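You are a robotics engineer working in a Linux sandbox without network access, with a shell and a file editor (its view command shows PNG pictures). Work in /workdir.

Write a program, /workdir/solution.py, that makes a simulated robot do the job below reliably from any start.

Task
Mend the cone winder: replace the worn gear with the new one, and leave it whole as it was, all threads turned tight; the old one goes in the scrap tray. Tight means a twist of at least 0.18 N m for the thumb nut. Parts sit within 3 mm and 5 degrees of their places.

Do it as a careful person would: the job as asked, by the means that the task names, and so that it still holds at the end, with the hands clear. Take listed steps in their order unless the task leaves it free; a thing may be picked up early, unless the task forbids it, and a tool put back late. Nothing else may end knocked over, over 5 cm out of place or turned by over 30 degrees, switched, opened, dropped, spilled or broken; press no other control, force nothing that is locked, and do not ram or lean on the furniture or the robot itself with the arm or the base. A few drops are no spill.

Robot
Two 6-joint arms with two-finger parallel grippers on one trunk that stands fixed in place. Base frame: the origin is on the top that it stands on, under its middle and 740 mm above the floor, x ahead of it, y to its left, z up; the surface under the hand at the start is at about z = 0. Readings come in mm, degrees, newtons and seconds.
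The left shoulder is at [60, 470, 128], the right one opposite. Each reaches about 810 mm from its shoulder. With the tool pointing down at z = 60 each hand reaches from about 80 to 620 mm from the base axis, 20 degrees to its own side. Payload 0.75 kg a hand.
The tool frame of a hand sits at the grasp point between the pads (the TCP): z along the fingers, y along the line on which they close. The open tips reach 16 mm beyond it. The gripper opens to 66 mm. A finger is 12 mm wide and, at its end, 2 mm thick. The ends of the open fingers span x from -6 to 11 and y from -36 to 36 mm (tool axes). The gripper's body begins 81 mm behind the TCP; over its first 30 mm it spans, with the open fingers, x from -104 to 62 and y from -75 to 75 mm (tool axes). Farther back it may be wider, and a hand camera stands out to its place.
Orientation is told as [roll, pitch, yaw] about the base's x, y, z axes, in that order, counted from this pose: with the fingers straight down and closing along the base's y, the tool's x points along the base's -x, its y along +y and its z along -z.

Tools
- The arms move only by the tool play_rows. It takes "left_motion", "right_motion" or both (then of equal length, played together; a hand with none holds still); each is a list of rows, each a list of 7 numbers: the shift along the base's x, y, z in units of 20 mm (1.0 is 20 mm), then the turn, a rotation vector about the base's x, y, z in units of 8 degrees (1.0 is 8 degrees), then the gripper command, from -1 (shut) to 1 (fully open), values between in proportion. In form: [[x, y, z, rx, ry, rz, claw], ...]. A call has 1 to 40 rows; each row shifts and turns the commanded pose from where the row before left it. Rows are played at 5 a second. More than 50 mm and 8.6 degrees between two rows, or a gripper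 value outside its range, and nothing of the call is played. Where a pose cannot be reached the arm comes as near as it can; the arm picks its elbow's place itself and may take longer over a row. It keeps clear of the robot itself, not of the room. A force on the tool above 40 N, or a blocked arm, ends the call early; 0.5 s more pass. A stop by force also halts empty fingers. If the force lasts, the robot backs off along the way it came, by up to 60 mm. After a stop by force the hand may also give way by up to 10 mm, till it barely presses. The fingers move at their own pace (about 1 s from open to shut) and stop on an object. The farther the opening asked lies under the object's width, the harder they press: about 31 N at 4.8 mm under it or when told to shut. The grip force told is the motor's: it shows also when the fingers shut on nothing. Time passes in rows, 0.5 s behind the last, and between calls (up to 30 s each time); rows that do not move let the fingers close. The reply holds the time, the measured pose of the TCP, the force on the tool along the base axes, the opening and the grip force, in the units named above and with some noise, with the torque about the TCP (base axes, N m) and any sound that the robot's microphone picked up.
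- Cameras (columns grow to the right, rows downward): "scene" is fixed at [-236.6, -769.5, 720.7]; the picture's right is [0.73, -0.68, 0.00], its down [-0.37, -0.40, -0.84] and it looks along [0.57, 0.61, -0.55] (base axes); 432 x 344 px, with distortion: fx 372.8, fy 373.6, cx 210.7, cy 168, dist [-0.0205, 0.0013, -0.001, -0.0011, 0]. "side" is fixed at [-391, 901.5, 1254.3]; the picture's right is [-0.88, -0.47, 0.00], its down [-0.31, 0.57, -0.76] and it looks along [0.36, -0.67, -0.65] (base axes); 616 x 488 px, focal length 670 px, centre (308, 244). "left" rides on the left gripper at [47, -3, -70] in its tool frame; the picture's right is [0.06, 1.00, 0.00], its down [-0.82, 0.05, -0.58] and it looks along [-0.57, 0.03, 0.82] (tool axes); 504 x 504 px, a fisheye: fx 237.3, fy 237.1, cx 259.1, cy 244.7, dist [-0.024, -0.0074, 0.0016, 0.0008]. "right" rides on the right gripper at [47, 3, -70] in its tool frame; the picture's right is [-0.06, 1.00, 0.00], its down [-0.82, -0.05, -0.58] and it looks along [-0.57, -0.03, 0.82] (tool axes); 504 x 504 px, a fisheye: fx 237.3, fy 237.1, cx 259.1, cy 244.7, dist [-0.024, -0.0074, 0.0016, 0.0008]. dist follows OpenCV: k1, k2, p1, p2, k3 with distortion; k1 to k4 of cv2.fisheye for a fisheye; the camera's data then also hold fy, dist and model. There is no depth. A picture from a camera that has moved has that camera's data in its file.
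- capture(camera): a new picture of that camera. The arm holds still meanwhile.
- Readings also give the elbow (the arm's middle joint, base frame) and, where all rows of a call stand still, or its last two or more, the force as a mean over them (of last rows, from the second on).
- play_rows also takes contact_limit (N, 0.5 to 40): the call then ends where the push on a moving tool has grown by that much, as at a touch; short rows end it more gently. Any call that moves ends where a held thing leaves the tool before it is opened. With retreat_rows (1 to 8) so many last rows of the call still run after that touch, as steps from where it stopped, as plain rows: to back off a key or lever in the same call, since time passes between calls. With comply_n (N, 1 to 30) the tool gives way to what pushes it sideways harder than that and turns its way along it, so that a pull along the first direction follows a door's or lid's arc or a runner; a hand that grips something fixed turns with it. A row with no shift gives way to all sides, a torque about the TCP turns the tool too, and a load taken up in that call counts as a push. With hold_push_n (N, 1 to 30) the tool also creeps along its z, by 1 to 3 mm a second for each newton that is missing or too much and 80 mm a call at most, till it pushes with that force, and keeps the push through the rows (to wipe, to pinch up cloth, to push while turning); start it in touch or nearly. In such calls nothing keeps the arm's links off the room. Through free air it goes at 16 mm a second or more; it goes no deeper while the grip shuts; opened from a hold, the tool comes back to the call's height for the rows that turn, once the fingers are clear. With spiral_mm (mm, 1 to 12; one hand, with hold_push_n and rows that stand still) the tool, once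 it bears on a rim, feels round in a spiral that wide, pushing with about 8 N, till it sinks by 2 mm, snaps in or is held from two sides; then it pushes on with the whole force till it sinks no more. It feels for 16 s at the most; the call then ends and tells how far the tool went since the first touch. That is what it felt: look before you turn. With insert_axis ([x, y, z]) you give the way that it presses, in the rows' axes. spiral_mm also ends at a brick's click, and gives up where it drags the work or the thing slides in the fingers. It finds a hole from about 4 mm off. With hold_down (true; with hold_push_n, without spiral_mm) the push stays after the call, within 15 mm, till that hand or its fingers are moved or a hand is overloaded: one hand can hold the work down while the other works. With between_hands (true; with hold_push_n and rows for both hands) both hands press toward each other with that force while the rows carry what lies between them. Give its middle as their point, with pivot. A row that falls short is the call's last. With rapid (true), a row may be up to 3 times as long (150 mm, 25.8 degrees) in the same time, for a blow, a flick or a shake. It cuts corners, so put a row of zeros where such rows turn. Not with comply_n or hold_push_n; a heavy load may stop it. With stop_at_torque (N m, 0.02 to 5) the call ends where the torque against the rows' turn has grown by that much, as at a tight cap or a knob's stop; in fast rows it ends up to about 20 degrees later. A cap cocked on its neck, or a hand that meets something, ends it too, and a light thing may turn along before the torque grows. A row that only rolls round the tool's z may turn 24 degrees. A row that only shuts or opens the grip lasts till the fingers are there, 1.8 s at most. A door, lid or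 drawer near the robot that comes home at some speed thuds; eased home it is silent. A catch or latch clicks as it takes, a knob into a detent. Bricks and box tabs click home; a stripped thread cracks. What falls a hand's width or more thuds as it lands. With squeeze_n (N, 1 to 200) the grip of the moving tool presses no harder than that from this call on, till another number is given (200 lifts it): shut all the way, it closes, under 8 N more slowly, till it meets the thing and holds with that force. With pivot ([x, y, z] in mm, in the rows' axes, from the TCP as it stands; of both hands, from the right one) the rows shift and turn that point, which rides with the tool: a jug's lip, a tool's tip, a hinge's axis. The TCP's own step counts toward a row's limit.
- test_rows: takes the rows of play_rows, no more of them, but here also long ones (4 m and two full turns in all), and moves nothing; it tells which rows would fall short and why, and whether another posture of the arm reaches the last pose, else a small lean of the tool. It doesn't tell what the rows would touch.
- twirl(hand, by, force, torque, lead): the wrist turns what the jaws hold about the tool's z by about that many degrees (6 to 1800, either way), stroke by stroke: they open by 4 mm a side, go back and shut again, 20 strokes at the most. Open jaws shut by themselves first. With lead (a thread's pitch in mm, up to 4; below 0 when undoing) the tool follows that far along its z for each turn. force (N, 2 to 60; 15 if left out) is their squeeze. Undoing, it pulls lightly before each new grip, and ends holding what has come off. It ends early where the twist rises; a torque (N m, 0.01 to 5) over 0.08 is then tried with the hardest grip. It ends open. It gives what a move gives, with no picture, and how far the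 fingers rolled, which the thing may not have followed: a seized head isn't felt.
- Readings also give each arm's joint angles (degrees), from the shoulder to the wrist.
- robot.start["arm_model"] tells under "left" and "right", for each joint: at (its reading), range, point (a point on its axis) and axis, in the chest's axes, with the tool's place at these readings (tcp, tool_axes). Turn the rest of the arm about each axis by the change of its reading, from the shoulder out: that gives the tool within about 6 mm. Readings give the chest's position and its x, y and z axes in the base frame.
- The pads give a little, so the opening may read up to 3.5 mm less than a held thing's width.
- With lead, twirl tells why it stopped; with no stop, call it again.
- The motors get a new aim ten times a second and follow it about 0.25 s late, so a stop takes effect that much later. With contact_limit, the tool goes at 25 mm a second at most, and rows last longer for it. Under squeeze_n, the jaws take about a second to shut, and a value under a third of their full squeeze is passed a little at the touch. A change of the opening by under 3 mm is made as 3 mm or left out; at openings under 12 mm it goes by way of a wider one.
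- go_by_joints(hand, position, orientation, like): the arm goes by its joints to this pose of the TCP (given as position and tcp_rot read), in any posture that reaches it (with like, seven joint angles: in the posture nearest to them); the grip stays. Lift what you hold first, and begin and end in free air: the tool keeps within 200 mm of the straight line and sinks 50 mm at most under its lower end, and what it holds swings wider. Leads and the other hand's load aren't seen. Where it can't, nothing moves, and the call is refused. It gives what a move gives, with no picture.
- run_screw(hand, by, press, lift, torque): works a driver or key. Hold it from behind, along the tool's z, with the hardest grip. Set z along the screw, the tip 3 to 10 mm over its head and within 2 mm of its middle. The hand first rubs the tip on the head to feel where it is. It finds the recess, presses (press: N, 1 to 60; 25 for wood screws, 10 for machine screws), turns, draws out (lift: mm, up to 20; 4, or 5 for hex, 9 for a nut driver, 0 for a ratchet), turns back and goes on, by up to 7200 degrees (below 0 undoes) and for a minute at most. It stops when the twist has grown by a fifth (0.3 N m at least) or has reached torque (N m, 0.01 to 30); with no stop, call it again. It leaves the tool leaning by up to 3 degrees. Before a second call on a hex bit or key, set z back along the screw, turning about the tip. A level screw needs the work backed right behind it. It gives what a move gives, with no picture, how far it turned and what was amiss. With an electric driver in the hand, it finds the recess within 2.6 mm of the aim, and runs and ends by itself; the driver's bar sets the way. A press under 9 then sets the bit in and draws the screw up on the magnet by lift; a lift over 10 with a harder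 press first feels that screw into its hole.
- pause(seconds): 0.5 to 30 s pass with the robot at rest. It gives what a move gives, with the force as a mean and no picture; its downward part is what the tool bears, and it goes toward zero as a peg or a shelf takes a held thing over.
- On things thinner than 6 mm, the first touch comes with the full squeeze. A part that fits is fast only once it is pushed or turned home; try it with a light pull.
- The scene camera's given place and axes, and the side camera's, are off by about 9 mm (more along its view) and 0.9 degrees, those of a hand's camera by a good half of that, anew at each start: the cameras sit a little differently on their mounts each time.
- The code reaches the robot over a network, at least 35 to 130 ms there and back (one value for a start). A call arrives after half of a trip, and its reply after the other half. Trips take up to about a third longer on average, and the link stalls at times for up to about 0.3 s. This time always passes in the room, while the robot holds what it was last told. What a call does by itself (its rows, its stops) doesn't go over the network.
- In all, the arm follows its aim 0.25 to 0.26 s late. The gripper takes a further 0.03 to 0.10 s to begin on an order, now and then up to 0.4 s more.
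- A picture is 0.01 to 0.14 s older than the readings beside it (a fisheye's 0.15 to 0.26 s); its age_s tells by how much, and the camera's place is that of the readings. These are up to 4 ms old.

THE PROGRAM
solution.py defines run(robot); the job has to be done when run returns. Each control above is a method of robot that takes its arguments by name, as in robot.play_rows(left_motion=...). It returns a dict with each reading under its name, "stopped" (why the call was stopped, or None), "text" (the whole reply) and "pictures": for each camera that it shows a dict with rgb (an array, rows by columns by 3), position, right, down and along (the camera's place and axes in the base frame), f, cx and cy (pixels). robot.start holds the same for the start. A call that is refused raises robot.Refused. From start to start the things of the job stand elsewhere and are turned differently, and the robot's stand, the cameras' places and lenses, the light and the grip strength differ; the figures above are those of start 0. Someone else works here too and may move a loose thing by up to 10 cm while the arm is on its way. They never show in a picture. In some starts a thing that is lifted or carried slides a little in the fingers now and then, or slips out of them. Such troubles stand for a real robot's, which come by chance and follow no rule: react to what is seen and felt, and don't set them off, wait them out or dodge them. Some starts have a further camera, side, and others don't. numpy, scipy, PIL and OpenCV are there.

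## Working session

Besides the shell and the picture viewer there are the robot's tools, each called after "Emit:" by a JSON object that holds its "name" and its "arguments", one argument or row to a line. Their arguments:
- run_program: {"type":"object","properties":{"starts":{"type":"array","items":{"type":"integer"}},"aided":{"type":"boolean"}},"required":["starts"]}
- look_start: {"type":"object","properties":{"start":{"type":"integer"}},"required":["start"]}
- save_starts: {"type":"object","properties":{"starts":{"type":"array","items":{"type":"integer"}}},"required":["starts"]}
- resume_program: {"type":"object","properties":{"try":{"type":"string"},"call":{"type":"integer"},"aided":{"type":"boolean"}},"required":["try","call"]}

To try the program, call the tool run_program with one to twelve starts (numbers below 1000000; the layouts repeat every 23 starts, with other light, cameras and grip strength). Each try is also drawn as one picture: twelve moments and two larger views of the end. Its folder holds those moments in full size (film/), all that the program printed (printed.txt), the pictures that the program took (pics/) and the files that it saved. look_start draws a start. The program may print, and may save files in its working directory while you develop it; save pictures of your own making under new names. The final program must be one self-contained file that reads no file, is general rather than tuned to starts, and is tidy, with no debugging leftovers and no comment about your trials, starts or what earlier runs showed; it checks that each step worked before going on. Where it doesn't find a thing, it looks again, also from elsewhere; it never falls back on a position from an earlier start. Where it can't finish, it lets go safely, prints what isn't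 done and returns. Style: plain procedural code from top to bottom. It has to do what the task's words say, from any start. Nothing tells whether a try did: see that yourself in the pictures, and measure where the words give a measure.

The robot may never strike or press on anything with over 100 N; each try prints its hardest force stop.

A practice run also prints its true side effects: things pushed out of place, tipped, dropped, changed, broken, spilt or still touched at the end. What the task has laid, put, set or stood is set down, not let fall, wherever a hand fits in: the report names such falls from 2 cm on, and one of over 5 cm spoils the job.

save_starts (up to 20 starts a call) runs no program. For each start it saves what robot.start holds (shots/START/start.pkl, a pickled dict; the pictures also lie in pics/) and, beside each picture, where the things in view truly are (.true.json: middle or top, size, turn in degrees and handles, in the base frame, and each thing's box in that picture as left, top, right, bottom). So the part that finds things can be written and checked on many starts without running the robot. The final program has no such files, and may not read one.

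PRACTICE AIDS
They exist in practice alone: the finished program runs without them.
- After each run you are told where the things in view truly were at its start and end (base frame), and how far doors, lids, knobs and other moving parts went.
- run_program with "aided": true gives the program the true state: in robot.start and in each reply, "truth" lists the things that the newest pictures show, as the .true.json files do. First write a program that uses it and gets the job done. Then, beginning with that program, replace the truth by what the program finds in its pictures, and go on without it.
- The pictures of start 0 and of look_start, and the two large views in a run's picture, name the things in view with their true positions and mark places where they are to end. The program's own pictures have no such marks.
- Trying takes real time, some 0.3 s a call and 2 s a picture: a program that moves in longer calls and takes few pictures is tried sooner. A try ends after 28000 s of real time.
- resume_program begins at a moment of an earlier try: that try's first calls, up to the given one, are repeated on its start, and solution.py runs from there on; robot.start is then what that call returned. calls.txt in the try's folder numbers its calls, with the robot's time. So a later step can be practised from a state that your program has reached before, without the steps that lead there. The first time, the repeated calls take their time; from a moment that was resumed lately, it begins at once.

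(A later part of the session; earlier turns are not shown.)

View /workdir/v/a.png

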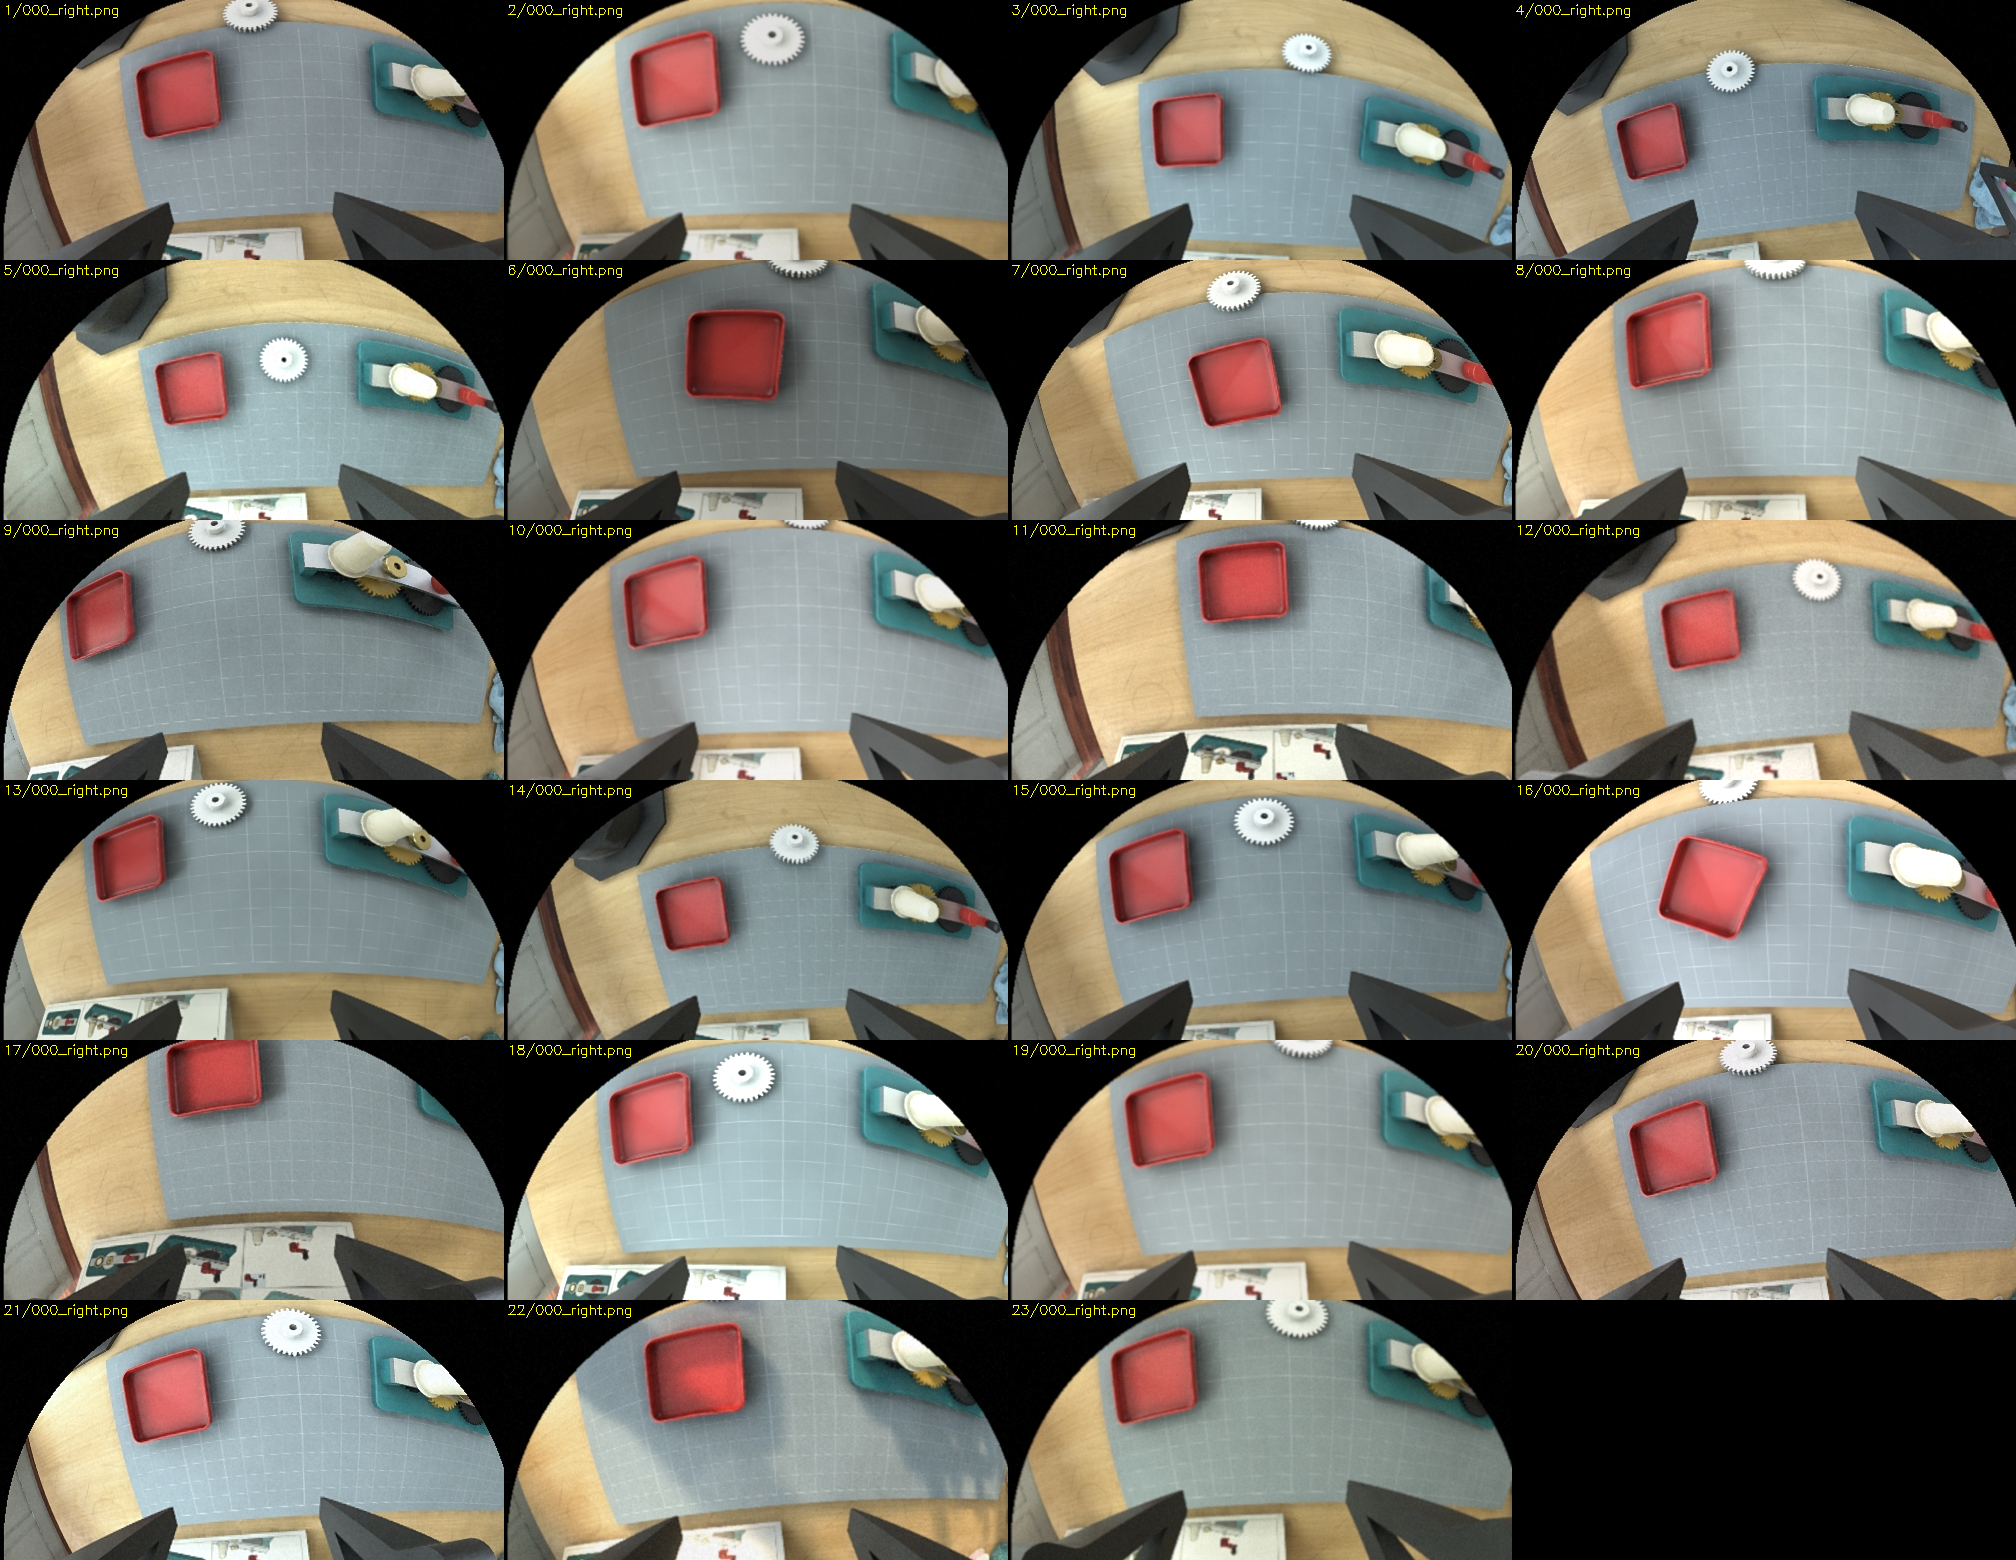

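View /workdir/v/b.png

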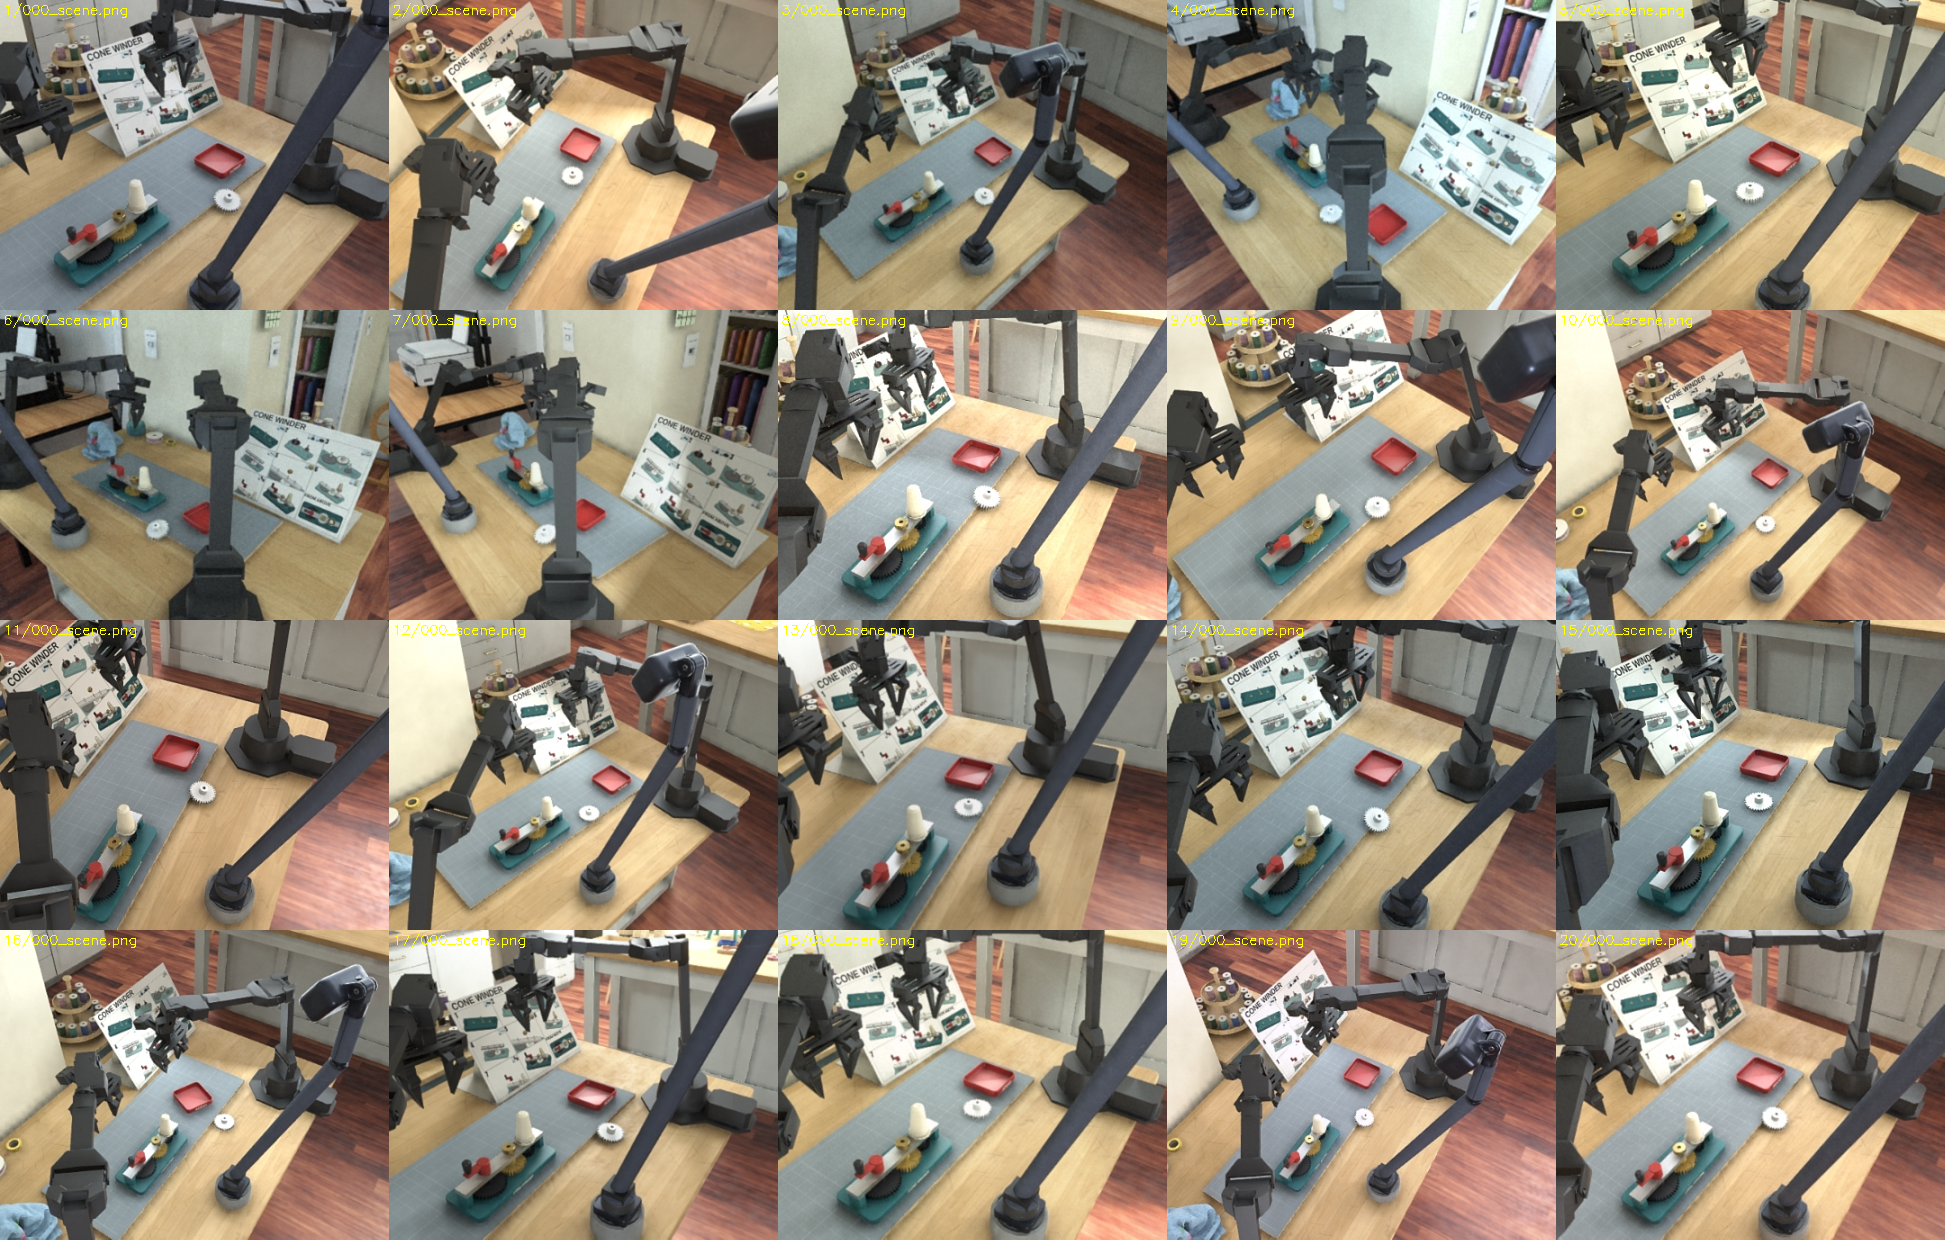

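```bash
cd /workdir; cat > dev/geo.py <<'E'
import numpy as np, cv2, json
from scipy.spatial.transform import Rotation as Rot
def load(path):
    d=json.load(open(path+'.json'))
    for k in ('position','right','down','along','dist'):
        if k in d: d[k]=np.array(d[k],float)
    d['rgb']=cv2.imread(path+'.png')[:,:,::-1].copy()
    return d
def camT(p):
    T=np.eye(4); R=np.stack([p['right'],p['down'],p['along']],1)
    u,_,v=np.linalg.svd(R); T[:3,:3]=u@v; T[:3,3]=p['position']; return T
def proj(p,Pc):
    x,y,z=Pc[...,0],Pc[...,1],Pc[...,2]
    r=np.hypot(x,y)+1e-9; th=np.arctan2(r,z); k=p['dist']; t2=th*th
    d=th*(1+t2*(k[0]+t2*(k[1]+t2*(k[2]+t2*k[3]))))/r
    return np.stack([p['f']*d*x+p['cx'],p['fy']*d*y+p['cy']],-1)
def rays(p,uv):
    uv=np.asarray(uv,float)
    a=(uv[...,0]-p['cx'])/p['f']; b=(uv[...,1]-p['cy'])/p['fy']; d=np.hypot(a,b)+1e-9; th=d.copy(); k=p['dist']
    for _ in range(6):
        t2=th*th; th=d/(1+t2*(k[0]+t2*(k[1]+t2*(k[2]+t2*k[3]))))
    s=np.sin(th)/d
    return np.stack([a*s,b*s,np.cos(th)],-1)
def tocam(T,P): return (P-T[:3,3])@T[:3,:3]
def topview(p,T,z,x0,x1,y0,y1,res):
    xs=np.arange(x1,x0,-res); ys=np.arange(y1,y0,-res)
    X,Y=np.meshgrid(xs,ys,indexing='ij'); P=np.stack([X,Y,np.full_like(X,z,dtype=float)],-1).astype(float)
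    uv=proj(p,tocam(T,P)).astype(np.float32)
    return cv2.remap(p['rgb'],uv[...,0],uv[...,1],cv2.INTER_CUBIC)
E
python3 - <<'E'
import sys; sys.path.insert(0,'dev')
from geo import *
out=[]
for n in ['047_left','045_left','000_left']:
    p=load('runs/003_start0/pics/'+n); T=camT(p)
    im=topview(p,T,11,150,490,-450,320,0.5)[:,:,::-1].copy()
    def px(x,y): return (int((320-y)/0.5),int((490-x)/0.5))
    cv2.rectangle(im,px(180,-430),px(460,290),(0,0,255),1)
    cv2.rectangle(im,px(203,-92),px(307,152),(0,0,255),1)
    out.append(im)
cv2.imwrite('v/a.png',np.vstack(out))
P='runs/003_start0/pics/'
out=[cv2.resize(cv2.imread(P+n+'.png')[150:400,110:410][::-1,::-1],None,fx=3.2,fy=3.2,interpolation=cv2.INTER_CUBIC) for n in ['036_left','038_left','040_left','043_left']]
cv2.imwrite('v/b.png',np.vstack([np.hstack(out[:2]),np.hstack(out[2:])]))
E
```

```text
(no output)
```

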